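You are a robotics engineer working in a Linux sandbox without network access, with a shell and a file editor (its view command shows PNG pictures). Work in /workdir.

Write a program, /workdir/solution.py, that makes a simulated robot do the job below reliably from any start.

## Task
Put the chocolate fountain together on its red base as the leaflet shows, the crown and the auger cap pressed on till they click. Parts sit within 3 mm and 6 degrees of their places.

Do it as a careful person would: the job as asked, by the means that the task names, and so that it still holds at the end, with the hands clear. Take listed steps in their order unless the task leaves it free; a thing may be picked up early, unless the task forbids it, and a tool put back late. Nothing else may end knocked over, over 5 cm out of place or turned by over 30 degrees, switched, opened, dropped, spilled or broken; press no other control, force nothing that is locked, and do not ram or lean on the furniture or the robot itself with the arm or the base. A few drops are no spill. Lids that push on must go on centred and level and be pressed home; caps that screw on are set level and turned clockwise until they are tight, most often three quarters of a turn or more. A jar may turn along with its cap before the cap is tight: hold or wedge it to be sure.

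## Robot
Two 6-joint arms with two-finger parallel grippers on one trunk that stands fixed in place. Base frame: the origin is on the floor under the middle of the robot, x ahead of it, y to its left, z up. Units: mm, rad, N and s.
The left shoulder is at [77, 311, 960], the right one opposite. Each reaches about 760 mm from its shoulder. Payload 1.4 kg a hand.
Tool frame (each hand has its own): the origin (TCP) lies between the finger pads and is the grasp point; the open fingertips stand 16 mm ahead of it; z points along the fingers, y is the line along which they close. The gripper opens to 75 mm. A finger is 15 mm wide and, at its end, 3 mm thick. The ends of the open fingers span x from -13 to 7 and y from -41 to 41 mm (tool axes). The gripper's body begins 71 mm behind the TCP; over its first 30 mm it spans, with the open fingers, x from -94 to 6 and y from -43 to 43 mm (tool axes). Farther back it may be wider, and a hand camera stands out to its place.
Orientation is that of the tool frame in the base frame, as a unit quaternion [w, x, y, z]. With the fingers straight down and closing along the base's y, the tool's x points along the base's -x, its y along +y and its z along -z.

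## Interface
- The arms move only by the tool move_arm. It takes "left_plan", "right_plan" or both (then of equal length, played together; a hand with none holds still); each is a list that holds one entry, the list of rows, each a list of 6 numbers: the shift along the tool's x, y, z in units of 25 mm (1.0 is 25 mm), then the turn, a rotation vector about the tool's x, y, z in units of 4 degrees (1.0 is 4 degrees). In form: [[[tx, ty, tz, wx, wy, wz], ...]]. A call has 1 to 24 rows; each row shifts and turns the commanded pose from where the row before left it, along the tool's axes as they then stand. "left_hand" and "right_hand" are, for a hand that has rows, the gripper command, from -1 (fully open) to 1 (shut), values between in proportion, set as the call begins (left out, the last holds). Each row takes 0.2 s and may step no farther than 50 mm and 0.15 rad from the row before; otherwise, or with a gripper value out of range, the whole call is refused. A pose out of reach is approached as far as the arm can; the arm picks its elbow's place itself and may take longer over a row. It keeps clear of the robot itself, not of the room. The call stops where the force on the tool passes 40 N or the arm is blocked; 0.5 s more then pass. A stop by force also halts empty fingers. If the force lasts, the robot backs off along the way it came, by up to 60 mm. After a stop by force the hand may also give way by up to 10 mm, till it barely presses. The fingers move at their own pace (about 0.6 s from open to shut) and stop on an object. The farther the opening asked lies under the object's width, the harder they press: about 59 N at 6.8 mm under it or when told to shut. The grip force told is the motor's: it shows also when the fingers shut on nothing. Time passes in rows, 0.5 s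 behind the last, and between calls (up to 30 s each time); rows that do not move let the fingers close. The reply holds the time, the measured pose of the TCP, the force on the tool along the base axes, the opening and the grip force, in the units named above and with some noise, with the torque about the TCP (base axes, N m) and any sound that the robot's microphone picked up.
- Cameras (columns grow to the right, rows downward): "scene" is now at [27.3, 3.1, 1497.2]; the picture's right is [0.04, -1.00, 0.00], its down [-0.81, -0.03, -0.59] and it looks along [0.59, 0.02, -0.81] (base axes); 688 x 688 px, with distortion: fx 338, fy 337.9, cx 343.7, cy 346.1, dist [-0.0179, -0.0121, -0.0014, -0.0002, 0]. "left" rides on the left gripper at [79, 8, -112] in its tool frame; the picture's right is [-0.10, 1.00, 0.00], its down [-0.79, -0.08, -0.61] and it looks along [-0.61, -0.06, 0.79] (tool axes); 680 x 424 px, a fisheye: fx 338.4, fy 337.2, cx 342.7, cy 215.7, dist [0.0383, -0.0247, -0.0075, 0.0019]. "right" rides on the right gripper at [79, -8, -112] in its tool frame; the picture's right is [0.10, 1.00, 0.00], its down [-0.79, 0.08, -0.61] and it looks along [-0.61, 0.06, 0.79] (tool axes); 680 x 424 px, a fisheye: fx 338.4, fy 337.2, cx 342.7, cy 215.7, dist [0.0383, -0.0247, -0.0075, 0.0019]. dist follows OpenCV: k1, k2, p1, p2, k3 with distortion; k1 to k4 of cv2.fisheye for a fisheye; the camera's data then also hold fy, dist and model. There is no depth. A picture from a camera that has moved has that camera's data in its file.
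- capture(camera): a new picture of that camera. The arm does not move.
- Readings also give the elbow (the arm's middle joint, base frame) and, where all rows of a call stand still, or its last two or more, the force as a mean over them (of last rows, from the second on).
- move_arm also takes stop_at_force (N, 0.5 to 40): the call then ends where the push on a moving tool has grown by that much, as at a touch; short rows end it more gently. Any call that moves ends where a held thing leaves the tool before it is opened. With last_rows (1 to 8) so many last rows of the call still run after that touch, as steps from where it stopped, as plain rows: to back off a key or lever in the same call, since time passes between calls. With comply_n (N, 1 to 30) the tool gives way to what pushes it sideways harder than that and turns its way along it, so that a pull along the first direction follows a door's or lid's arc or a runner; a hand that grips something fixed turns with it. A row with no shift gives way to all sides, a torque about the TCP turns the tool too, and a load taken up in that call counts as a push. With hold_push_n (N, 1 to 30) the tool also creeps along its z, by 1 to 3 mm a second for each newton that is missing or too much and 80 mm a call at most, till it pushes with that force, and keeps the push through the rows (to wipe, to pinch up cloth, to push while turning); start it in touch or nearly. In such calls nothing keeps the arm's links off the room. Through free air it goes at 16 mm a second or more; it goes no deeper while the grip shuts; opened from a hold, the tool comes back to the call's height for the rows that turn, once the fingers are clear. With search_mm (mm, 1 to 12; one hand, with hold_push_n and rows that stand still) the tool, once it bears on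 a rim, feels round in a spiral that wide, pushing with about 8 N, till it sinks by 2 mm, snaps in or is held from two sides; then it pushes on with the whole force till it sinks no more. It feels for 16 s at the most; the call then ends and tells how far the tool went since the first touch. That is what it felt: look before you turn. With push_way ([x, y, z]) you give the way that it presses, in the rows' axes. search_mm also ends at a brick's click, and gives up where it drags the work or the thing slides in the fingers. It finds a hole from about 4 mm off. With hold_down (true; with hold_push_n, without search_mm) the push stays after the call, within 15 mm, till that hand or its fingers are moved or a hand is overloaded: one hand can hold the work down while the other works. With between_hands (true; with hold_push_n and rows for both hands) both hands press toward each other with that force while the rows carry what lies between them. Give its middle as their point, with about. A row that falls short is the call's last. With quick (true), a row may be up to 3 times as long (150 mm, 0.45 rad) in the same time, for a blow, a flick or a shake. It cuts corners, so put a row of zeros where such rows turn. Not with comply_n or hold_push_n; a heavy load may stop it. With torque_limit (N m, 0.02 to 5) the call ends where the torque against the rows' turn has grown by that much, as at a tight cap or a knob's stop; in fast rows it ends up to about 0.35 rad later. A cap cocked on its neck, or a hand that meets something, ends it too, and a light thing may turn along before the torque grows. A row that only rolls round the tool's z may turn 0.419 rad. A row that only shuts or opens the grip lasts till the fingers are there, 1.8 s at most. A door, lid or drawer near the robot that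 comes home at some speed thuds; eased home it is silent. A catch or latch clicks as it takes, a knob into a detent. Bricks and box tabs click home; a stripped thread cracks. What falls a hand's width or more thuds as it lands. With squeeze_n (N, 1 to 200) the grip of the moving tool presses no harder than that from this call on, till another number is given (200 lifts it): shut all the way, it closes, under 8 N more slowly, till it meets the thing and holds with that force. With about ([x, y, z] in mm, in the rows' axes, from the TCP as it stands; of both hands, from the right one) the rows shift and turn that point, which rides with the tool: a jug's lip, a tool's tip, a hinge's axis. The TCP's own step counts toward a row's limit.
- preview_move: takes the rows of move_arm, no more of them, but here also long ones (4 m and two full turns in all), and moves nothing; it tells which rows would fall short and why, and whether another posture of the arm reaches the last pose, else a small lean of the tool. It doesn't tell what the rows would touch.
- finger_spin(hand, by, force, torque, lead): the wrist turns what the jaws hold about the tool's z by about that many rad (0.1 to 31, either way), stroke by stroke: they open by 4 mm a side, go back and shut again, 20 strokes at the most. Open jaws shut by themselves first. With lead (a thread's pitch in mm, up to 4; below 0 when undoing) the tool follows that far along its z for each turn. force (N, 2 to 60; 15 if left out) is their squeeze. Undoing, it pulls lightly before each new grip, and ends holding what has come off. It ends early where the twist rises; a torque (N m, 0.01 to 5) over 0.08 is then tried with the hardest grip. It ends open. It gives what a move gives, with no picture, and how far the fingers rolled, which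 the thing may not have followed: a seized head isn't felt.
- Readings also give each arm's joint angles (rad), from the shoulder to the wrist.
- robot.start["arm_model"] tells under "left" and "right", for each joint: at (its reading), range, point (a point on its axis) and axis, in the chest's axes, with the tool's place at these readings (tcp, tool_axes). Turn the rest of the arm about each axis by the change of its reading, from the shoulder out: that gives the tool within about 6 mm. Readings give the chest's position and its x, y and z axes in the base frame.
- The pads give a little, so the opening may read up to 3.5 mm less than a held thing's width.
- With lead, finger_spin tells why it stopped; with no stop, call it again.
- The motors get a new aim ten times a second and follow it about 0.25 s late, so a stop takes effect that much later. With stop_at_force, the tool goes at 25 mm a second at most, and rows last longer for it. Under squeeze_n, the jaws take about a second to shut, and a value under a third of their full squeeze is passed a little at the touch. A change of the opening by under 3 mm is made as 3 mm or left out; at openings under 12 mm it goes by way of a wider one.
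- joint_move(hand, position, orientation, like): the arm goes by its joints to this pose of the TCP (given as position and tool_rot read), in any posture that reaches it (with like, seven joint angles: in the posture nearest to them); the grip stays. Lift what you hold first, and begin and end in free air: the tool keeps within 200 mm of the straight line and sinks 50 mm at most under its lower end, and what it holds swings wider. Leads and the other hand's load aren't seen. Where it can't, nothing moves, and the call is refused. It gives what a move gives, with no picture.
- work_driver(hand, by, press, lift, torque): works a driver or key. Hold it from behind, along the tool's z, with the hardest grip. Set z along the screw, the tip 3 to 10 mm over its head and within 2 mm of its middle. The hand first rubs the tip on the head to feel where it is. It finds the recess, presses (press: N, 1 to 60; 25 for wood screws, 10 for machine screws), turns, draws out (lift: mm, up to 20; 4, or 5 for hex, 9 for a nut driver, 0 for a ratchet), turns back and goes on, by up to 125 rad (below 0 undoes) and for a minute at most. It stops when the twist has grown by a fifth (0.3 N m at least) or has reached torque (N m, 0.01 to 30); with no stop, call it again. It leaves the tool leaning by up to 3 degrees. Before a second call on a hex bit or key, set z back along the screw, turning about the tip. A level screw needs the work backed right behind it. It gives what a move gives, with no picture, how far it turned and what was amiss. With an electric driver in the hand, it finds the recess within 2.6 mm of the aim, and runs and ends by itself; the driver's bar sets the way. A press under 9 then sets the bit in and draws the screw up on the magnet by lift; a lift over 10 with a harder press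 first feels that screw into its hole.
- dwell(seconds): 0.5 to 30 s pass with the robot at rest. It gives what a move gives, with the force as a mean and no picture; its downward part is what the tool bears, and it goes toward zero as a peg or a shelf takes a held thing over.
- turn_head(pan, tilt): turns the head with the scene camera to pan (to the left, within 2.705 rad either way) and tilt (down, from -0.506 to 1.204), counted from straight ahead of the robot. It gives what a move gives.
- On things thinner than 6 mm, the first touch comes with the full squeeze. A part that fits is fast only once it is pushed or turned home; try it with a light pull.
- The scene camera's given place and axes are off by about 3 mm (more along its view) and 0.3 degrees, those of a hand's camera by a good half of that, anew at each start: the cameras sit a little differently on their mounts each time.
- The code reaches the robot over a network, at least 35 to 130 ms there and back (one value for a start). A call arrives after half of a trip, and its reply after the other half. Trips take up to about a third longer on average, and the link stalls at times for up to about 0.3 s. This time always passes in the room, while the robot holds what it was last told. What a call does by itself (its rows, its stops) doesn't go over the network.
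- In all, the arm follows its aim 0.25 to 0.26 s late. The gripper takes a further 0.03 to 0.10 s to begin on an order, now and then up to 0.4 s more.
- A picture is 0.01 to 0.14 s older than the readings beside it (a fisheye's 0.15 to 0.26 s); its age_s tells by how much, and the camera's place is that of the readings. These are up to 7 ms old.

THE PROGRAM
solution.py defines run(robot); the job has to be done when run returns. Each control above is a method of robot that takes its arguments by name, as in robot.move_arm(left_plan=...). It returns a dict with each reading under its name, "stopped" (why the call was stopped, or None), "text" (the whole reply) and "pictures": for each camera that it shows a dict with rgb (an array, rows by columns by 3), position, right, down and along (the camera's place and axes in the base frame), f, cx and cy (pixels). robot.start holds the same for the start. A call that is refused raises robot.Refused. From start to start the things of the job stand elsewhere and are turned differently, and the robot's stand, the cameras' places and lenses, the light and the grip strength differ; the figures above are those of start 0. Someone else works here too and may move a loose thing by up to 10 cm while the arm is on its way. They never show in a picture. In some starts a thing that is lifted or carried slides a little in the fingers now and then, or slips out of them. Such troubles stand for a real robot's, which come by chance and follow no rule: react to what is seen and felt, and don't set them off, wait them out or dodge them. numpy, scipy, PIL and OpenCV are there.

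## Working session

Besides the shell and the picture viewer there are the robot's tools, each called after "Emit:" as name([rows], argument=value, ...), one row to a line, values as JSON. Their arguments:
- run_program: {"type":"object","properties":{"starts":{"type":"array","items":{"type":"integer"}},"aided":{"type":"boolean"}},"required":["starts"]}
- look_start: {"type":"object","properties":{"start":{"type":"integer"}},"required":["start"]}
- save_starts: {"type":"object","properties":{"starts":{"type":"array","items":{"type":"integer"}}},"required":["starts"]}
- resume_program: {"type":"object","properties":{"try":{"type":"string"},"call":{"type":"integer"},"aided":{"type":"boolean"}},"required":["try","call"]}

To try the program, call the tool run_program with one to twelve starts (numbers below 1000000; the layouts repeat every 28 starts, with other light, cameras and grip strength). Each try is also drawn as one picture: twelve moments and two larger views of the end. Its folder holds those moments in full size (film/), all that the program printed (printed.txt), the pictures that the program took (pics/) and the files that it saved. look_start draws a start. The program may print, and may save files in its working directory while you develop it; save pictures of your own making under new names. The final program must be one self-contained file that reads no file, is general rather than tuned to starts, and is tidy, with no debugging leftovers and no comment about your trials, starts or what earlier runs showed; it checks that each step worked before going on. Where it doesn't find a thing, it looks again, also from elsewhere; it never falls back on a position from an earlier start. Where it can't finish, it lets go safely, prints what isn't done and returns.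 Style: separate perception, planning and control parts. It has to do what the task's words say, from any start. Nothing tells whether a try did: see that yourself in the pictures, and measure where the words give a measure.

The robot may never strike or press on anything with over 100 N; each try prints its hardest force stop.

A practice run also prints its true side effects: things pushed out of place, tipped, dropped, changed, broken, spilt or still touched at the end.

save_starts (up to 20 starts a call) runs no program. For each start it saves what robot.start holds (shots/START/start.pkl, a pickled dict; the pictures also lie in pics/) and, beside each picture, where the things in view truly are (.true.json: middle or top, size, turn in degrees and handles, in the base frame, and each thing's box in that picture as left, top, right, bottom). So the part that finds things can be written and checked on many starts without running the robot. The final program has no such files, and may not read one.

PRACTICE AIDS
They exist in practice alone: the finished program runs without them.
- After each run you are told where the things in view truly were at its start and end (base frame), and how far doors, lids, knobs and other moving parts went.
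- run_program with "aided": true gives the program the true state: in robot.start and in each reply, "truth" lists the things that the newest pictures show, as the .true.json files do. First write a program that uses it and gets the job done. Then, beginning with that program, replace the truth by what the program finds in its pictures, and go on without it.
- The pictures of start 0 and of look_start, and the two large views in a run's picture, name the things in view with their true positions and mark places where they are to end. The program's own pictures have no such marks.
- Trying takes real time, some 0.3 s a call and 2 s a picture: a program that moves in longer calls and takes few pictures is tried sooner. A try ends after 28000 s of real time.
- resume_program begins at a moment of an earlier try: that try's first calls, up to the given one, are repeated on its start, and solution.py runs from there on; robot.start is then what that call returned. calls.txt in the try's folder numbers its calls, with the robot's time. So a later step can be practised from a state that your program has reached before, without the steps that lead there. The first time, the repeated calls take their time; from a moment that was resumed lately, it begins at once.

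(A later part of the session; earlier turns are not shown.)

```bash
cd /workdir; ls; wc -l src/*.py dev/*.py; cat build.sh; cat src/0_head.py src/1_models.py
```

```text
build.sh
dev
pics
runs
shots
solution.py
src
start0
    90 src/0_head.py
   242 src/1_models.py
   437 src/2_perception.py
   172 src/3_finding.py
   259 src/4_planning.py
   102 src/5_control.py
   191 src/6_job.py
    72 dev/bundle.py
   108 dev/calib0.py
    26 dev/calib1.py
    19 dev/calib2.py
    41 dev/e1.py
    65 dev/e2.py
    33 dev/e3.py
    42 dev/errm.py
    52 dev/explore_lib.py
    12 dev/f0.py
    35 dev/kin.py
    57 dev/lib.py
    15 dev/models.py
    14 dev/ov.py
    15 dev/replay.py
    14 dev/show.py
    12 dev/t_col.py
    19 dev/t_crop.py
    17 dev/t_det.py
    30 dev/t_fing.py
    26 dev/t_fing2.py
    20 dev/t_kin.py
    18 dev/t_lag.py
    24 dev/t_plan.py
    20 dev/t_q.py
    40 dev/t_rows.py
    15 dev/t_stiff.py
    13 dev/t_track.py
    80 dev/vis.py
    74 dev/wrap.py
  2521 total
#!/bin/bash
cd /workdir; cat src/[0-8]_*.py > solution.py; [ "$1" = dev ] && cat dev/wrap.py >> solution.py; python3 -c "import ast;ast.parse(open('solution.py').read())"; wc -l solution.py
"""Puts the chocolate fountain together on its red base.

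Models      the parts as bodies of revolution, the arms and the hands
Perception  finds the parts, and fits their outlines to every picture to track
            both the parts and the errors of the arms' readings
Planning    chooses arms, grips, viewpoints and free paths
Control     moves the soft arms onto planned poses and checks every step

Lengths are in mm, angles in rad; poses are 4 x 4 frames in the robot's base frame.
"""
import functools
import itertools
from dataclasses import dataclass

import cv2
import numpy as np
from scipy import ndimage
from scipy.interpolate import interp1d
from scipy.spatial import ConvexHull
from scipy.spatial.transform import Rotation, Slerp

SIDES = ("left", "right")
DEG = np.pi / 180
UP = np.array([0.0, 0.0, 1.0])


# ============================================================== Geometry

def unit(v):
    v = np.asarray(v, float)
    return v / (np.linalg.norm(v, axis=-1, keepdims=True) + 1e-12)


def turn(rotvec):
    return Rotation.from_rotvec(rotvec).as_matrix()


def rotvec(rotation):
    return Rotation.from_matrix(rotation).as_rotvec()


def frame(position=(0, 0, 0), rotation=np.eye(3)):
    position, rotation = np.asarray(position, float), np.asarray(rotation, float)
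    pose = np.zeros(np.broadcast_shapes(position.shape[:-1], rotation.shape[:-2]) + (4, 4))
    pose[..., :3, :3], pose[..., :3, 3], pose[..., 3, 3] = rotation, position, 1
    return pose


def nudge(twist):
    """The frame that is shifted by twist[:3] and turned by twist[3:]."""
    return frame(twist[:3], cv2.Rodrigues(np.array(twist[3:], float))[0])


def inverse(pose):
    back = np.swapaxes(pose[..., :3, :3], -1, -2)
    return frame(-(back @ pose[..., :3, 3:])[..., 0], back)


def apply(pose, points):
    """Points (n x 3) carried by one frame or by a stack of frames."""
    return np.asarray(points, float) @ np.swapaxes(pose[..., :3, :3], -1, -2) + pose[..., None, :3, 3]


def skew(v):
    return np.array([[0, -v[2], v[1]], [v[2], 0, -v[0]], [-v[1], v[0], 0]])


def adjoint(pose):
    """Takes a twist in the pose's own axes to the axes that the pose is given in."""
    rotation = pose[:3, :3]
    return np.block([[rotation, skew(pose[:3, 3]) @ rotation], [np.zeros((3, 3)), rotation]])


def aligning(start, end):
    """The shortest rotation that takes one direction to another."""
    axis = np.cross(start, end)
    return turn(unit(axis) * np.arctan2(np.linalg.norm(axis), np.dot(start, end)))


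def angle_between(a, b):
    return np.arctan2(np.linalg.norm(np.cross(a, b), axis=-1), np.sum(a * b, axis=-1))


def hand_rotation(yaw, tilt):
    """Fingers that close horizontally and lean from the vertical by tilt, towards yaw."""
    yaw, tilt = np.broadcast_arrays(yaw, tilt)
    ahead = np.stack([np.cos(yaw), np.sin(yaw), 0 * yaw], -1)
    along = ahead * np.sin(tilt)[..., None] - UP * np.cos(tilt)[..., None]
    across = np.cross(UP, ahead)
    return np.stack([np.cross(across, along), across, along], -1)


# ============================================================== Models

TABLE = 730.0

CREASE, SMOOTH, FAINT, UNSEEN = 1, 0, -1, -2


class Shape:
    """A body of revolution about z.

    Its profile runs counter-clockwise through rows (r, z, mark). A CREASE shows as a line from
    any side, a SMOOTH row only as a part of the outline, a FAINT row not at all; behind an
    UNSEEN row, the outline up to the next row is not used either. Showing is the share of the
    lines that is not covered by features which the profile leaves out."""

    def __init__(self, rows, showing=1.0):
        rows, self.showing = np.array(rows, float), showing
        self.start, self.mark = rows[:, :2], rows[:, 2]
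        self.end = np.roll(self.start, -1, 0)
        self.normal = unit((self.end - self.start)[:, ::-1] * [1, -1])
        self.radius, self.height = self.start.max(0)

    def surface(self, count):
        """Points on the rings of the profile."""
        a = np.linspace(0, 2 * np.pi, count, endpoint=False)
        return np.vstack([np.c_[r * np.cos(a), r * np.sin(a), np.full(count, z)] for r, z in self.start])

    def outline(self, eye, step):
        """Points on the lines that an eye sees, and the lines' directions."""
        far, bearing = np.hypot(eye[0], eye[1]) + 1e-6, np.arctan2(eye[1], eye[0])
        points, tangents = [], []
        for i, (r, z) in enumerate(self.start):
            if r == 0 or self.mark[i] < SMOOTH:
                continue
            a = np.linspace(0, 2 * np.pi, max(12, int(2 * np.pi * r / step)), endpoint=False)
            before, after = (n[0] * (far * np.cos(a) - r) + n[1] * (eye[2] - z) > 0
                             for n in (self.normal[i - 1], self.normal[i]))
            a = a[(before != after) | (before & (self.mark[i] == CREASE))] + bearing
            points.append(np.c_[r * np.cos(a), r * np.sin(a), np.full(len(a), z)])
            tangents.append(np.c_[-np.sin(a), np.cos(a), 0 * a])
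        for start, end, n, mark in zip(self.start, self.end, self.normal, self.mark):
            if n[0] < 0.05 or mark == UNSEEN:
                continue
            grazing = (n[0] * start[0] + n[1] * (start[1] - eye[2])) / (n[0] * far)
            if abs(grazing) >= 1:
                continue
            count = max(1, int(np.linalg.norm(end - start) / step))
            rz = start + ((np.arange(count) + 0.5) / count)[:, None] * (end - start)
            for a in bearing + np.arccos(grazing) * np.array([1, -1]):
                plane = np.array([[np.cos(a), np.sin(a), 0], UP])
                points.append(rz @ plane)
                tangents.append(np.tile(unit(end - start) @ plane, (count, 1)))
        return np.vstack(points), np.vstack(tangents)

    def hides(self, points, eye, skip=1.5):
        """Which of the points the body hides from the eye."""
        length = np.linalg.norm(eye - points, axis=1, keepdims=True)
        ray = (eye - points) / length
        dr, dz = (self.end - self.start).T
        dz = np.where(np.abs(dz) < 1e-3, 1e-3, dz)
        r0 = self.start[:, 0] + dr / dz * (points[:, 2:] - self.start[:, 1])
        r1 = dr / dz * ray[:, 2:]
        a = np.sum(ray[:, :2] ** 2, 1, keepdims=True) - r1 * r1 + 1e-12
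        b = np.sum(points[:, :2] * ray[:, :2], 1, keepdims=True) - r0 * r1
        c = np.sum(points[:, :2] ** 2, 1, keepdims=True) - r0 * r0
        root = np.sqrt(np.maximum(b * b - a * c, 0))
        hidden = np.zeros(len(points), bool)
        for t in ((-b - root) / a, (-b + root) / a):
            share = (points[:, 2:] + t * ray[:, 2:] - self.start[:, 1]) / dz
            hidden |= np.any((root > 0) & (t > skip) & (t < length) & (share >= 0) & (share <= 1), 1)
        return hidden


class OpenFingers:
    """The edges of the fully open fingers that their own camera sees, in the tool frame."""

    showing = 1.0
    OUTER = [(7, 39.65, 13), (7, 41.2, 5), (7, 42.85, -5), (7, 45.05, -15), (7, 49.4, -25), (7, 57.7, -45)]
    INNER = [(-6.8, 37.5, 13), (-14.3, 37.5, 5), (-24.7, 37.5, -10), (-40.4, 37.5, -35)]

    def outline(self, eye, step):
        points, tangents = [], []
        for edge, sign in itertools.product((self.OUTER, self.INNER), (1, -1)):
            for start, end in itertools.pairwise(np.array(edge) * [1, sign, 1]):
                count = int(np.linalg.norm(end - start) / step)
                points += list(np.linspace(start, end, count, endpoint=False))
                tangents += [unit(end - start)] * count
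        return np.array(points), np.array(tangents)


def tier(radius, skirt):
    return Shape([(radius, 0, CREASE)] + [(r, z, SMOOTH) for r, z in skirt] + [
        (21.3, 15, CREASE), (21.2, 26.8, CREASE), (18.3, 26.8, CREASE), (18.3, 12.7, SMOOTH),
        (radius - 2, 0, FAINT)])


SHAPES = {
    "base": Shape([(0, 0, SMOOTH), (66.5, 0.5, CREASE), (69.3, 4.3, SMOOTH), (69, 41, SMOOTH),
                   (65.5, 50.5, SMOOTH), (58.8, 55.9, SMOOTH), (56, 57.9, CREASE), (11.7, 58.2, CREASE),
                   (11.4, 70.5, SMOOTH), (3.9, 70.5, FAINT), (3.8, 83.3, SMOOTH), (0, 83.3, SMOOTH)]),
    "basin": Shape([(13.3, 0, FAINT), (58.4, 0, SMOOTH), (70, 7.2, SMOOTH), (79.9, 29, CREASE),
                    (79.1, 29, FAINT), (68, 7.9, SMOOTH), (59.4, 2.3, SMOOTH), (22, 2.3, CREASE),
                    (21.8, 29.5, SMOOTH), (19.1, 29.4, CREASE), (18.6, 14, CREASE), (13.3, 12.6, CREASE)]),
    "auger": Shape([(0, 0, SMOOTH), (12.7, 0, CREASE), (12.7, 14.3, FAINT), (5, 14.3, FAINT),
                    (5, 122, FAINT), (4.9, 145.3, CREASE), (3, 145.3, FAINT), (2.9, 157.5, SMOOTH),
                    (0, 157.5, SMOOTH)], showing=0.75),
    "tower": Shape([(17.5, 0, CREASE), (17.5, 42.1, FAINT), (20.9, 42.1, FAINT), (20.9, 45.3, CREASE),
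                    (17.5, 45.5, CREASE), (17.5, 133.4, FAINT), (14.9, 133.5, CREASE), (14.9, 0, SMOOTH)]),
    "large tier": tier(54.8, [(50.1, 5.7), (37.8, 11.7)]),
    "medium tier": tier(43.8, [(40.4, 5.9), (32.1, 12.3)]),
    "small tier": tier(33.8, [(31.8, 5.8), (27, 12.3)]),
    "spacer": Shape([(21.8, 0, CREASE), (21.8, 15.5, SMOOTH), (18.5, 15.3, SMOOTH), (18.6, 0.2, CREASE)]),
    "crown": Shape([(21.4, 0, CREASE), (21.5, 12.7, SMOOTH), (28, 23.6, CREASE), (25.6, 23.3, CREASE),
                    (19.2, 13, CREASE), (15, 12.8, CREASE), (15, 10, FAINT), (18.3, 10, FAINT),
                    (18.3, 0, FAINT)]),
    "cap": Shape([(0, 0, SMOOTH), (10.6, 0, CREASE), (10.6, 18.7, SMOOTH), (7.9, 22.5, SMOOTH),
                  (4.2, 24.6, SMOOTH), (0, 25.2, SMOOTH)]),
    "stand": Shape([(0, 0, SMOOTH), (27.8, 0.2, CREASE), (27.8, 9.5, CREASE), (4, 9.5, UNSEEN),
                    (4, 22, FAINT), (0, 22, SMOOTH)]),
    "fingers": OpenFingers(),
}

# Rings (r, z) on each part's surface, and their colour.
COLOURS = {
    "base": [(69.5, 25, "red"), (63, 53.5, "red"), (40, 58.5, "steel")],
    "basin": [(45, 3, "steel"), (72, 18, "steel")],
    "large tier": [(36, 12.5, "steel"), (46, 8, "steel")],
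    "medium tier": [(33, 12.5, "steel")],
    "small tier": [(26, 13, "steel")],
    "crown": [(22, 19, "steel")],
    "spacer": [(22, 8, "dark"), (18.2, 8, "dark")],
    "tower": [(14.5, 122, "dark")],
    "cap": [(10.8, 9, "red"), (5, 24.5, "red")],
    "stand": [(21, 10, "wood")],
}


class Kinematics:
    """A six-joint arm: a vertical axis, three parallel ones, and two that meet in the wrist."""

    def __init__(self, model, chest):
        used = [0, 1, 3, 4, 5, 6]
        self.rest = frame(np.add(model["tcp"], chest),
                          Rotation.from_matrix(np.transpose(model["tool_axes"])).as_matrix())
        self.points = np.array(model["point"])[used] + chest
        axes, along = unit(np.array(model["axis"])[used]), self.rest[:3, 2]
        self.points[4] += axes[4] * np.dot(self.points[5] - self.points[4], axes[4])
        link = unit(self.points[4] - self.points[3])
        sense = np.sign([axes[0] @ UP, 1, 1, 1, axes[4] @ np.cross(axes[1], link), axes[5] @ along])
        self.axes = axes * sense[:, None]
        self.at = np.array(model["at"])[used] * sense
        self.limits = np.sort(np.array(model["range"])[used] * sense[:, None])
        self.foot = self.points[0]
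        self.wrist = apply(inverse(self.rest), self.points[4:5])[0]
        outward = np.cross(axes[1], UP)
        self.bearing = np.arctan2(outward[1], outward[0])
        flat = (self.points[:5] - self.foot) @ (UP + 1j * outward)
        self.shoulder, (self.upper, self.lower, self.link) = flat[1], np.diff(flat[1:])
        self.bend_axis = self.rest[:3, :3].T @ self.axes[4]
        self.bend_at = np.arcsin(along @ np.cross(self.axes[4], link))

    def links(self, q):
        """How each link has moved from its place in the model."""
        change, moved = np.asarray(q) - self.at, [np.eye(4)]
        for i, (axis, point) in enumerate(zip(self.axes, self.points)):
            k, a = skew(axis), change[..., i, None, None]
            rotation = np.eye(3) + np.sin(a) * k + (1 - np.cos(a)) * (k @ k)
            moved.append(moved[-1] @ frame(point - rotation @ point, rotation))
        return np.stack(moved[1:], -3)

    def tool(self, q):
        return self.links(q)[..., 5, :, :] @ self.rest

    def skeleton(self, q):
        """A point on each joint's axis, and the axes."""
        links = self.links(q)
        points = np.einsum("...ijk,ik->...ij", links[..., :3, :3], self.points) + links[..., :3, 3]
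        return points, np.einsum("...ijk,ik->...ij", links[..., :3, :3], self.axes)

    def joints(self, pose):
        """The joint angles of a pose, elbow up; NaN where it is too far."""
        wrist = apply(pose, [self.wrist])[..., 0, :] - self.foot
        bearing = np.arctan2(wrist[..., 1], wrist[..., 0])
        outward = np.stack([np.cos(bearing), np.sin(bearing), 0 * bearing], -1)
        plane, pitch_axis, along = UP + 1j * outward, np.cross(UP, outward), pose[..., :3, 2]
        link = np.sum(along * plane, -1)
        link = link / np.abs(link)
        span = np.sum(wrist * plane, -1) - self.shoulder - link * abs(self.link)
        a, b, c = abs(self.upper), abs(self.lower), np.abs(span)
        with np.errstate(invalid="ignore"):
            upper = span * np.exp(-1j * np.arccos((a * a + c * c - b * b) / (2 * a * c)))
            lower = span * np.exp(1j * np.arccos((b * b + c * c - a * a) / (2 * b * c)))
            pitches = [np.angle(upper / self.upper), np.angle(lower / self.lower), np.angle(link / self.link)]
        link = UP * link.real[..., None] + outward * link.imag[..., None]
        bend_axis = np.cross(pitch_axis, link)
        bend = np.arcsin(np.sum(along * np.cross(bend_axis, link), -1)) - self.bend_at
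        rolled = pose[..., :3, :3] @ self.bend_axis
        roll = np.arctan2(np.sum(np.cross(bend_axis, rolled) * along, -1), np.sum(bend_axis * rolled, -1))
        return self.at + np.stack([bearing - self.bearing, pitches[0], pitches[1] - pitches[0],
                                   pitches[2] - pitches[1], bend, roll], -1)

    def margin(self, q):
        """How far a posture is from the joints' ends, a stretched elbow and a flat wrist."""
        spare = np.array([[0.1, 0.1, 0.45, 0.1, 0.3, 0.1], [0.1, 0.1, 0.3, 0.1, 0.3, 0.1]])
        return np.minimum(q - self.limits[:, 0] - spare[0], self.limits[:, 1] - spare[1] - q).min(-1)

    def torques(self, q):
        """Roughly what the arm's weight loads each joint with, in N m."""
        points, axes = self.skeleton(q)
        centres = np.vstack([(points[1:4] + points[2:5]) / 2, points[5] + 20 * axes[5]])
        weights = -9.81e-3 * np.array([1.3, 1.0, 0.4, 1.0])[:, None] * UP
        carried = np.arange(6)[:, None] <= [1, 2, 3, 5]
        moments = np.cross(centres - points[:, None], weights)
        return np.einsum("jk,jkl,jl->j", carried, moments, axes)


def box(xs, ys, zs):
    return np.array(list(itertools.product(xs, ys, zs)), float)


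# The plate that both arms stand on, as the corners of a box.
PLATE = np.array([[-90, -430, 825], [160, 430, 866]])


def hand_pieces(gap):
    """The hand as convex pieces in the tool frame: two fingers, rail, motor, camera, bracket."""
    finger = np.array([(7, 0, 16), (7, 3, 16), (-3, 0, 16), (-3, 3, 16), (-13, 0, 5), (-13, 4, 5),
                       (7, 0, -55), (7, 25, -52), (-64, 0, -47), (-64, 25, -52)]) + [0, gap / 2, 0]
    wide = max(46, gap / 2 + 25)
    return [finger, finger * [1, -1, 1],
            box((-94, 8), (-wide, wide), (-55, -95)), box((-74, -14), (-30, 30), (-95, -190)),
            box((67, 95), (-21, 21), (-100, -130)), box((-14, 70), (-10, 10), (-118, -140))]


def link_balls(kinematics, q):
    """Balls (centres, radii) round the arm from its shoulder to its wrist."""
    joints = kinematics.skeleton(q)[0]
    shares = np.linspace(0, 1, 6)[:, None]
    limbs = [joints[..., i, None, :] * (1 - shares) + joints[..., i + 1, None, :] * shares for i in (1, 2)]
    return np.concatenate(limbs + [joints[..., 4:5, :]], -2), np.r_[[55] * 6, [50] * 6, 58]
```

```bash
cd /workdir; cat src/2_perception.py
```

```text
# ============================================================== Perception

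class View:
    """A picture, its lens and its edges."""

    DIRECTIONS = 12

    def __init__(self, camera, picture):
        self.camera = camera
        axes = np.transpose([picture["right"], picture["down"], picture["along"]])
        self.given = frame(picture["position"], Rotation.from_matrix(axes).as_matrix())
        self.focal = np.array([picture["f"], picture["fy"]])
        self.centre = np.array([picture["cx"], picture["cy"]])
        self.dist, self.fisheye = picture["dist"], picture["model"] == "fisheye"
        self.rgb = picture["rgb"].astype(np.float32)
        self.size = np.array(self.rgb.shape[1::-1])
        self.smooth = cv2.GaussianBlur(self.rgb, (0, 0), 0.6)
        self.edge_maps = {}

    def pixels(self, points):
        """Where points that are given in the camera's axes show."""
        k, (x, y, z) = self.dist, np.moveaxis(points, -1, 0)
        if self.fisheye:
            r = np.hypot(x, y) + 1e-9
            t = np.arctan2(r, z)
            gain = t * np.polyval([k[3], k[2], k[1], k[0], 1], t * t) / r
            return np.stack([x * gain, y * gain], -1) * self.focal + self.centre
        x, y = x / np.maximum(z, 1), y / np.maximum(z, 1)
        r2 = np.minimum(x * x + y * y, 3)
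        gain = 1 + r2 * (k[0] + r2 * (k[1] + r2 * k[4]))
        return np.stack([x * gain + 2 * k[2] * x * y + k[3] * (r2 + 2 * x * x),
                         y * gain + k[2] * (r2 + 2 * y * y) + 2 * k[3] * x * y], -1) * self.focal + self.centre

    def shows(self, points):
        pixels = self.pixels(points)
        inside = np.all((pixels > 4) & (pixels < self.size - 5), -1)
        return inside & (angle_between(points, UP) < 58 * DEG)

    def normals(self, points, tangents):
        along = unit(self.pixels(points + 0.1 * tangents) - self.pixels(points))
        return along[:, ::-1] * [-1, 1]

    def edge_map(self, slack):
        """For each direction, how much each pixel looks like an edge, give or take slack pixels."""
        if slack not in self.edge_maps:
            if slack:
                disc = cv2.getStructuringElement(cv2.MORPH_ELLIPSE, (2 * slack + 1,) * 2)
                maps = [cv2.GaussianBlur(cv2.dilate(m, disc), (0, 0), 0.6 * slack) for m in self.edge_map(0)]
            else:
                image = cv2.GaussianBlur(22 * np.sqrt(self.rgb + 8), (0, 0), 0.9)
                gx, gy = (cv2.Sobel(image, cv2.CV_32F, *d, scale=1 / 8) for d in ((1, 0), (0, 1)))
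                xx, xy, yy = (cv2.transform(m, np.full((1, 3), 1 / 3)) for m in (gx * gx, gx * gy, gy * gy))
                power = xx + yy + 1e-6
                clear = np.sqrt(power) / (np.sqrt(power) + 4)
                maps = []
                for a in np.arange(self.DIRECTIONS) * np.pi / self.DIRECTIONS:
                    c, s = np.float32(np.cos(a)), np.float32(np.sin(a))
                    share = (c * c * xx + 2 * c * s * xy + s * s * yy) / power
                    maps.append(clear * (np.square(np.square(share)) - 0.27))
            self.edge_maps[slack] = np.array(maps)
        return self.edge_maps[slack]

    def edginess(self, pixels, normals, slack=0):
        """The edge map's value for line points; pixels may hold many placings of the same points."""
        direction = np.rint(np.arctan2(normals[:, 1], normals[:, 0]) / np.pi * self.DIRECTIONS).astype(int)
        u, v = (np.clip(pixels[..., i] + 0.5, 0, self.size[i] - 1).astype(np.int32) for i in (0, 1))
        return self.edge_map(slack)[direction % self.DIRECTIONS, v, u]

    def nearest_edges(self, pixels, normals, reach):
        """How far along its normal each line point has an edge, its strength, and whether it runs along the line."""
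        joined = (np.linalg.norm(np.diff(pixels, axis=0), axis=1) < 5) & (np.sum(normals[1:] * normals[:-1], 1) > 0.85)
        index = np.arange(len(pixels))
        before, after = index - np.r_[False, joined], index + np.r_[joined, False]

        def along_lines(values):
            for _ in range(2):
                values = (values[before] + values + values[after]) / 3
            return values

        step = 0.5
        offsets = np.arange(-reach - 1, reach + 1.01, step)
        tangents, profile = normals[:, ::-1] * [-1, 1], 0
        for aside in (-0.8, 0.8):
            grid = (pixels + aside * tangents)[:, None] + offsets[:, None] * normals[:, None]
            profile = profile + cv2.remap(self.smooth, grid.astype(np.float32), None, cv2.INTER_CUBIC,
                                          borderMode=cv2.BORDER_REPLICATE) / 2
        slope = np.sqrt(np.mean(along_lines(profile[:, 2:] - profile[:, :-2]) ** 2, 2)) / (2 * step)
        a, b, c = slope[:, :-2], slope[:, 1:-1], slope[:, 2:]
        peak = (b >= a) & (b > c)
        offsets = offsets[2:-2] + peak * step * 0.5 * (a - c) / np.minimum(a - 2 * b + c, -1e-6)
        best = np.argmax(peak * b / (b + 4) * np.exp(-0.5 * (offsets / (0.6 * reach)) ** 2), 1)
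        offsets, strength = offsets[index, best], (b * peak)[index, best]
        parallel = along_lines(self.edginess(pixels + offsets[:, None] * normals, normals)) > 0.05
        return offsets, strength, parallel


class Belief:
    """A Gaussian over named blocks of numbers."""

    def __init__(self):
        self.mean, self.cov, self.blocks = np.zeros(0), np.zeros((0, 0)), {}

    def reset(self, name, sigma, mean=0.0):
        """Makes a block independent of the rest; sigma is a vector or a root of the covariance."""
        root = np.diag(sigma) if np.ndim(sigma) == 1 else sigma
        if name not in self.blocks:
            self.blocks[name] = np.arange(len(root)) + len(self.mean)
            self.mean, self.cov = np.pad(self.mean, (0, len(root))), np.pad(self.cov, (0, len(root)))
        self.fade(self.blocks[name], 0, root @ root.T)
        self.mean[self.blocks[name]] = mean

    def fade(self, index, keep, noise):
        """Scales some of the numbers by keep and adds noise with the given covariance."""
        scale = np.ones(len(self.mean))
        scale[index] = keep
        self.mean, self.cov = self.mean * scale, self.cov * np.outer(scale, scale)
        self.cov[np.ix_(index, index)] += noise


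class ArmState:
    """An arm's readings and a model of how its true pose differs from them.

    The errors are six rows of six: joint offsets, sag under load, play, slack that changes with
    the posture, and the misplacement of the arm's foot and of the camera on the hand."""

    SIGMA = np.array([np.array([1, 1, 1, 3.5, 1.5, 3.5]) * DEG,
                      np.array([0, 0.03, 0.08, 0.3, 0.7, 0]) * DEG,
                      np.array([0.08, 0.03, 0.03, 0.04, 0.05, 0.05]) * DEG,
                      np.array([0.05, 0.05, 0.05, 0.08, 0.08, 0.08]) * DEG,
                      [12, 12, 12, 0.3 * DEG, 0.8 * DEG, 0.3 * DEG],
                      [1.1, 1.1, 2.2, 0.25 * DEG, 0.25 * DEG, 0.25 * DEG]])
    USUAL = np.array([[0] * 6, [0, 0.04, 0, 0.4, 0.5, 0], [0.12, 0.01, 0.01, 0.02, 0.05, 0.05],
                      [0] * 6, [0] * 6, [0] * 6]) * DEG
    PLAY = 0.12 * DEG

    def __init__(self, side, start, belief):
        self.side, self.belief = side, belief
        self.kinematics = Kinematics(start["arm_model"][side], start["chest position"])
        self.mount = inverse(self.kinematics.rest) @ View(side, start["pictures"][side]).given
        belief.reset(side, self.SIGMA.ravel(), self.USUAL.ravel())
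        self.block = belief.blocks[side]
        self.q, self.lag = self.kinematics.at, np.zeros(6)
        self.read(start)

    def read(self, reply):
        w, x, y, z = reply[self.side + "_tool_rot"]
        self.gap = reply[self.side + "_finger_gap"]
        self.force = np.array(reply[self.side + "_force"])
        self.move_to(frame(reply[self.side + "_position"], Rotation.from_quat([x, y, z, w]).as_matrix()))

    def move_to(self, reading):
        q = self.kinematics.joints(reading)
        q = q if np.all(np.isfinite(q)) else self.q
        travel = q - self.q
        keep = np.exp(-np.abs(travel) / 0.2 - np.linalg.norm(travel) / 1.0)
        self.belief.fade(self.block[18:24], keep, np.diag((1 - keep ** 2) * self.SIGMA[3] ** 2))
        self.reading, self.q, self.lag = reading, q, np.clip(self.lag - travel / self.PLAY, -1, 1)
        self.load = self.kinematics.torques(q)
        self.leftover = inverse(self.kinematics.tool(q)) @ reading

    def errors(self, mean, load, lag):
        """The joints' errors, and the frame by which the whole arm is misplaced."""
        offset, sag, play, slack, stand, _ = mean[self.block].reshape(6, 6)
        foot = frame(self.kinematics.foot)
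        return offset + sag * load + play * lag + slack, foot @ nudge(stand) @ inverse(foot)

    def tool(self, mean):
        """The true pose of the tool, and how it twists with each number of the belief."""
        bent, stand = self.errors(mean, self.load, self.lag)
        points, axes = self.kinematics.skeleton(self.q + bent)
        screws = adjoint(stand) @ np.vstack([np.cross(points, axes).T, axes.T])
        jacobian = np.zeros((6, len(mean)))
        jacobian[:, self.block[:30]] = np.hstack([screws, screws * self.load, screws * self.lag, screws,
                                                  adjoint(frame(self.kinematics.foot))])
        return stand @ self.kinematics.tool(self.q + bent) @ self.leftover, jacobian

    def camera(self, mean):
        pose, jacobian = self.tool(mean)
        pose = pose @ self.mount @ nudge(mean[self.block[30:]])
        jacobian[:, self.block[30:]] = adjoint(pose)
        return pose, jacobian

    def joints_for(self, pose):
        """What the joints read when the tool truly has the pose (or each of a stack of poses)."""
        bent, stand = self.errors(self.belief.mean, self.load, self.lag)
        return self.kinematics.joints(inverse(stand) @ pose @ inverse(self.leftover)) - bent

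    def true_tool(self, q):
        bent, stand = self.errors(self.belief.mean, self.load, self.lag)
        return stand @ self.kinematics.tool(q + bent) @ self.leftover


def spread(aside, height, lean):
    return np.array([aside, aside, height, lean * DEG, lean * DEG, 0])


# How unsure a part's pose is when it has just been found or let go, and how much it may
# shift from one look to the next.
ON_TABLE, ON_PEG, SETTLING = spread(4, 0.3, 0.1), spread(0.6, 0.5, 1), spread(1, 1.5, 1.2)
HELD_CREEP, STACK_CREEP = spread(0.1, 0.15, 0.15), spread(0.08, 0.03, 0.08)
IN_FINGERS = np.array([1.8, 0.5, 1.8, 0.7 * DEG, 3 * DEG, 0.7 * DEG])


@dataclass(eq=False)
class Part:
    """A thing with a known shape that rests in the room, on another part or in a hand."""
    kind: str
    nominal: np.ndarray = None
    parent: object = None

    @property
    def shape(self):
        return SHAPES[self.kind]


@dataclass
class Fit:
    """How well a part's lines lie on a picture's edges."""
    points: int
    quality: float

    @property
    def good(self):
        return self.quality > 0.45 + 0.6 / np.sqrt(self.points)


class World:
    """What is known of the arms, the cameras and the parts."""

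    SPACING = 3.0
    FEWEST = 14

    def __init__(self, start):
        self.belief, self.parts = Belief(), []
        self.belief.reset("scene", [3, 3, 10, 0.4 * DEG, 0.4 * DEG, 0.4 * DEG])
        self.belief.reset("misfit", np.zeros(6))
        self.arms = {side: ArmState(side, start, self.belief) for side in SIDES}
        self.random = np.random.default_rng(0)

    def read(self, reply):
        for arm in self.arms.values():
            arm.read(reply)

    def put(self, part, pose, sigma, parent=None):
        """From now on the part is taken to rest on parent, at about this pose."""
        if part not in self.parts:
            self.parts.append(part)
        part.parent, part.nominal = parent, inverse(self.pose(parent)) @ pose
        self.belief.reset(part, sigma)

    def take(self, part, arm):
        """From now on the part is taken to be centred between the arm's fingers."""
        held = inverse(self.pose(arm)) @ self.pose(part)
        held = frame(held[:3, 3] * [1, 0, 1], aligning(held[:3, 2], unit(held[:3, 2] * [1, 0, 1])) @ held[:3, :3])
        self.put(part, self.pose(arm) @ held, adjoint(inverse(held)) * IN_FINGERS, arm)

    def loosen(self, part, sigma):
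        self.belief.fade(self.belief.blocks[part], 1, np.diag(sigma ** 2))

    def has_room(self, kind, spot, gap):
        """Whether a part could stand at a spot with a gap to all known parts."""
        return all(np.linalg.norm(self.pose(part)[:2, 3] - spot[:2]) > part.shape.radius + SHAPES[kind].radius + gap
                   for part in self.parts if self.pose(part)[2, 3] < TABLE + 5)

    def locate(self, thing, mean):
        """The pose of a part, a tool or a view's camera, with its jacobian."""
        if thing is None:
            return np.eye(4), np.zeros((6, len(mean)))
        if isinstance(thing, ArmState):
            return thing.tool(mean)
        if isinstance(thing, Part):
            pose, jacobian = self.locate(thing.parent, mean)
            block = self.belief.blocks[thing]
            pose = pose @ thing.nominal @ nudge(mean[block])
            jacobian[:, block] = adjoint(pose)
            return pose, jacobian
        if thing.camera in self.arms:
            return self.arms[thing.camera].camera(mean)
        block, place = self.belief.blocks["scene"], frame(thing.given[:3, 3])
        jacobian = np.zeros((6, len(mean)))
        jacobian[:, block] = adjoint(place)
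        return place @ nudge(mean[block]) @ inverse(place) @ thing.given, jacobian

    def pose(self, thing):
        return self.locate(thing, self.belief.mean)[0]

    def held(self, part):
        """A part's pose in the frame of what carries it."""
        return part.nominal @ nudge(self.belief.mean[self.belief.blocks[part]])

    def hider(self, eye):
        """A function that tells which points the parts and the arms hide from the eye."""
        bodies = [(part.shape, inverse(self.pose(part))) for part in self.parts]
        hulls, balls = [ConvexHull(box(*PLATE.T)).equations], []
        for arm in self.arms.values():
            tool = self.pose(arm)
            for piece in hand_pieces(arm.gap):
                planes = ConvexHull(apply(tool, piece)).equations - [0, 0, 0, 1.5]
                if np.max(planes @ np.r_[eye, 1]) > 0:
                    hulls.append(planes)
            balls += zip(*link_balls(arm.kinematics, arm.q))

        def hidden(points):
            rays = points - eye
            result = np.zeros(len(points), bool)

            def passes(centre, radius):
                share = np.clip(rays @ (centre - eye) / np.sum(rays * rays, 1), 0, 1)
                return np.linalg.norm(eye + share[:, None] * rays - centre, axis=1) < radius

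            for centre, radius in balls:
                result |= passes(centre, radius)
            for shape, back in bodies:
                middle = apply(inverse(back), [UP * shape.height / 2])[0]
                near = ~result & passes(middle, np.hypot(shape.radius, shape.height / 2))
                if near.any():
                    result[near] = shape.hides(apply(back, points[near]), apply(back, [eye])[0])
            for planes in hulls:
                a, b = points @ planes[:, :3].T + planes[:, 3], planes @ np.r_[eye, 1]
                share = a / np.where(a == b, 1e-9, a - b)
                result |= np.where(a > b, share, 0).max(1).clip(0) < np.where(a < b, share, 1).min(1).clip(None, 1)
            return result

        return hidden

    def lines(self, view, part, hidden):
        """The points of the part's lines that the view should show, and their directions."""
        pose = self.pose(part)
        seen = inverse(self.pose(view)) @ pose
        eye = inverse(seen)[:3, 3]
        points, tangents = part.shape.outline(eye, self.SPACING * np.linalg.norm(eye) / view.focal[0])
        keep = view.shows(apply(seen, points))
        keep[keep] = ~hidden(apply(pose, points[keep]))
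        return points[keep], tangents[keep]

    def project(self, view, part, points, tangents, mean):
        """Pixels and normals of line points, how they move with the part's twist, and that twist's jacobian."""
        (camera, camera_jacobian), (pose, jacobian) = self.locate(view, mean), self.locate(part, mean)
        misfit = self.belief.blocks["misfit"]
        jacobian = adjoint(inverse(pose)) @ (jacobian - camera_jacobian)
        jacobian[:, misfit] = np.eye(6)
        seen = inverse(camera) @ pose @ nudge(mean[misfit])
        spots = apply(seen, points)
        pixels = view.pixels(spots)
        shift = np.stack([view.pixels(spots + 0.01 * axis) - pixels for axis in seen[:3, :3].T], -1) / 0.01
        motion = np.concatenate([shift, np.cross(points[:, None], shift)], -1)
        return pixels, view.normals(spots, tangents @ seen[:3, :3].T), motion, jacobian

    def search(self, view, pixels, normals, motion):
        """The likeliest placing of the lines on the edges, in units of the columns of motion."""
        pick = slice(None, None, 1 + len(pixels) // 120)
        pixels, normals, motion = pixels[pick], normals[pick], motion[pick]
        _, spread, modes = np.linalg.svd(np.einsum("nik,ni->nk", motion, normals), full_matrices=False)
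        spread /= np.sqrt(len(pixels))
        if spread[0] < 0.5:
            return np.zeros(6)
        motion = (motion @ modes.T).reshape(-1, 6).astype(np.float32)
        best, scatter = np.zeros((1, 6)), np.full(6, 1.4)
        for slack in [s for s in (2, 1) if spread[0] > 2 * s] + [0, 0]:
            count = int(np.clip(60 * np.prod(np.maximum(1, spread * scatter / (1 + slack))), 400, 12000))
            noise = self.random.normal(size=(count, 6)) * scatter * (spread > 0.3)
            trials = np.vstack([best, best[np.arange(count) % len(best)] + noise])
            placed = pixels.astype(np.float32) + (trials.astype(np.float32) @ motion.T).reshape(len(trials), -1, 2)
            score = view.edginess(placed, normals, slack).mean(1) - 0.004 * np.sum(trials ** 2, 1)
            best = trials[np.argsort(-score)[:4 + 12 * slack]]
            scatter = np.minimum(1, (0.5 + 0.6 * slack) / (spread + 1e-9))
        return best[0] @ modes

    def fit(self, view, part, hidden):
        """Fits a part's lines to the view. A good fit goes into the belief; None: it is not in sight."""
        belief = self.belief
        points, tangents = self.lines(view, part, hidden)
        if len(points) < self.FEWEST:
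            return None
        eye = (inverse(self.pose(part)) @ self.pose(view))[:3, 3] - points.mean(0)
        pixel, size = np.linalg.norm(eye) / view.focal[0], np.sqrt(points.var(0).sum())
        blurred = np.r_[0.15 * pixel, 0.15 * pixel, 0.25 * pixel * np.linalg.norm(eye) / size, [0.2 * pixel / size] * 3]
        belief.reset("misfit", adjoint(frame(points.mean(0), aligning(UP, unit(eye)))) * blurred)

        pixels, normals, motion, jacobian = self.project(view, part, points, tangents, belief.mean)
        variances, axes = np.linalg.eigh(jacobian @ belief.cov @ jacobian.T)
        sigmas = np.sqrt(np.maximum(variances, 1e-12))
        pull = axes @ (self.search(view, pixels, normals, motion @ (axes * sigmas)) / sigmas)
        mean = belief.mean + belief.cov @ jacobian.T @ pull
        for reach in (3, 2, 2, 1.5):
            pixels, normals, motion, jacobian = self.project(view, part, points, tangents, mean)
            offsets, strength, parallel = view.nearest_edges(pixels, normals, reach)
            across = np.einsum("nik,ni->nk", motion, normals)
            target = offsets + across @ jacobian @ (mean - belief.mean)
            spread, left = jacobian @ belief.cov @ jacobian.T, offsets
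            for _ in range(4):
                weight = strength ** 2 / (strength ** 2 + 9) / (1 + (3.5 * left / reach) ** 2) ** 2
                information = (across.T * weight) @ across
                damping = np.linalg.inv(np.eye(6) + information @ spread)
                pull = damping @ (across.T * weight) @ target
                left = target - across @ spread @ pull
            mean = belief.mean + belief.cov @ jacobian.T @ pull
        on_edge = (np.abs(left) < 0.9) & (strength > 1.2) & parallel
        result = Fit(len(points), float(np.mean(on_edge)) / part.shape.showing)
        result.surprise = float(pull @ spread @ pull)
        if result.good and result.surprise < 30:
            gain = belief.cov @ jacobian.T
            belief.mean, belief.cov = mean, belief.cov - gain @ damping @ information @ gain.T
            belief.cov = (belief.cov + belief.cov.T) / 2
        else:
            result.quality = min(result.quality, 0.45)
        return result

    def fit_fingers(self, view):
        """Finds how a camera sits on its hand from the outline of the open fingers."""
        fingers = Part("fingers", np.eye(4), self.arms[view.camera])
        self.belief.reset(fingers, np.zeros(6))
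        return self.fit(view, fingers, lambda points: np.zeros(len(points), bool))

    def observe(self, view):
        """Fits every part in sight; returns a Fit for each."""
        if view.camera in self.arms:
            arm = self.arms[view.camera]
            arm.move_to(view.given @ inverse(arm.mount))
        hidden = self.hider(self.pose(view)[:3, 3])
        counts = {part: len(self.lines(view, part, hidden)[0]) for part in self.parts}
        order = sorted((part for part in self.parts if counts[part] >= self.FEWEST), key=counts.get, reverse=True)
        prior, outcomes = (self.belief.mean, self.belief.cov), []
        for first in order[:3]:
            self.belief.mean, self.belief.cov = prior[0].copy(), prior[1].copy()
            fits = {part: self.fit(view, part, hidden) for part in sorted(order, key=lambda p: p is not first)}
            fits = {part: fit for part, fit in fits.items() if fit}
            support = sum(np.sqrt(fit.points) for fit in fits.values() if fit.good)
            outcomes.append((support, fits, self.belief.mean, self.belief.cov))
            if support >= 0.6 * sum(np.sqrt(fit.points) for fit in fits.values()):
                break
        if not outcomes:
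            return {}
        _, fits, self.belief.mean, self.belief.cov = max(outcomes, key=lambda outcome: outcome[0])
        return fits
```

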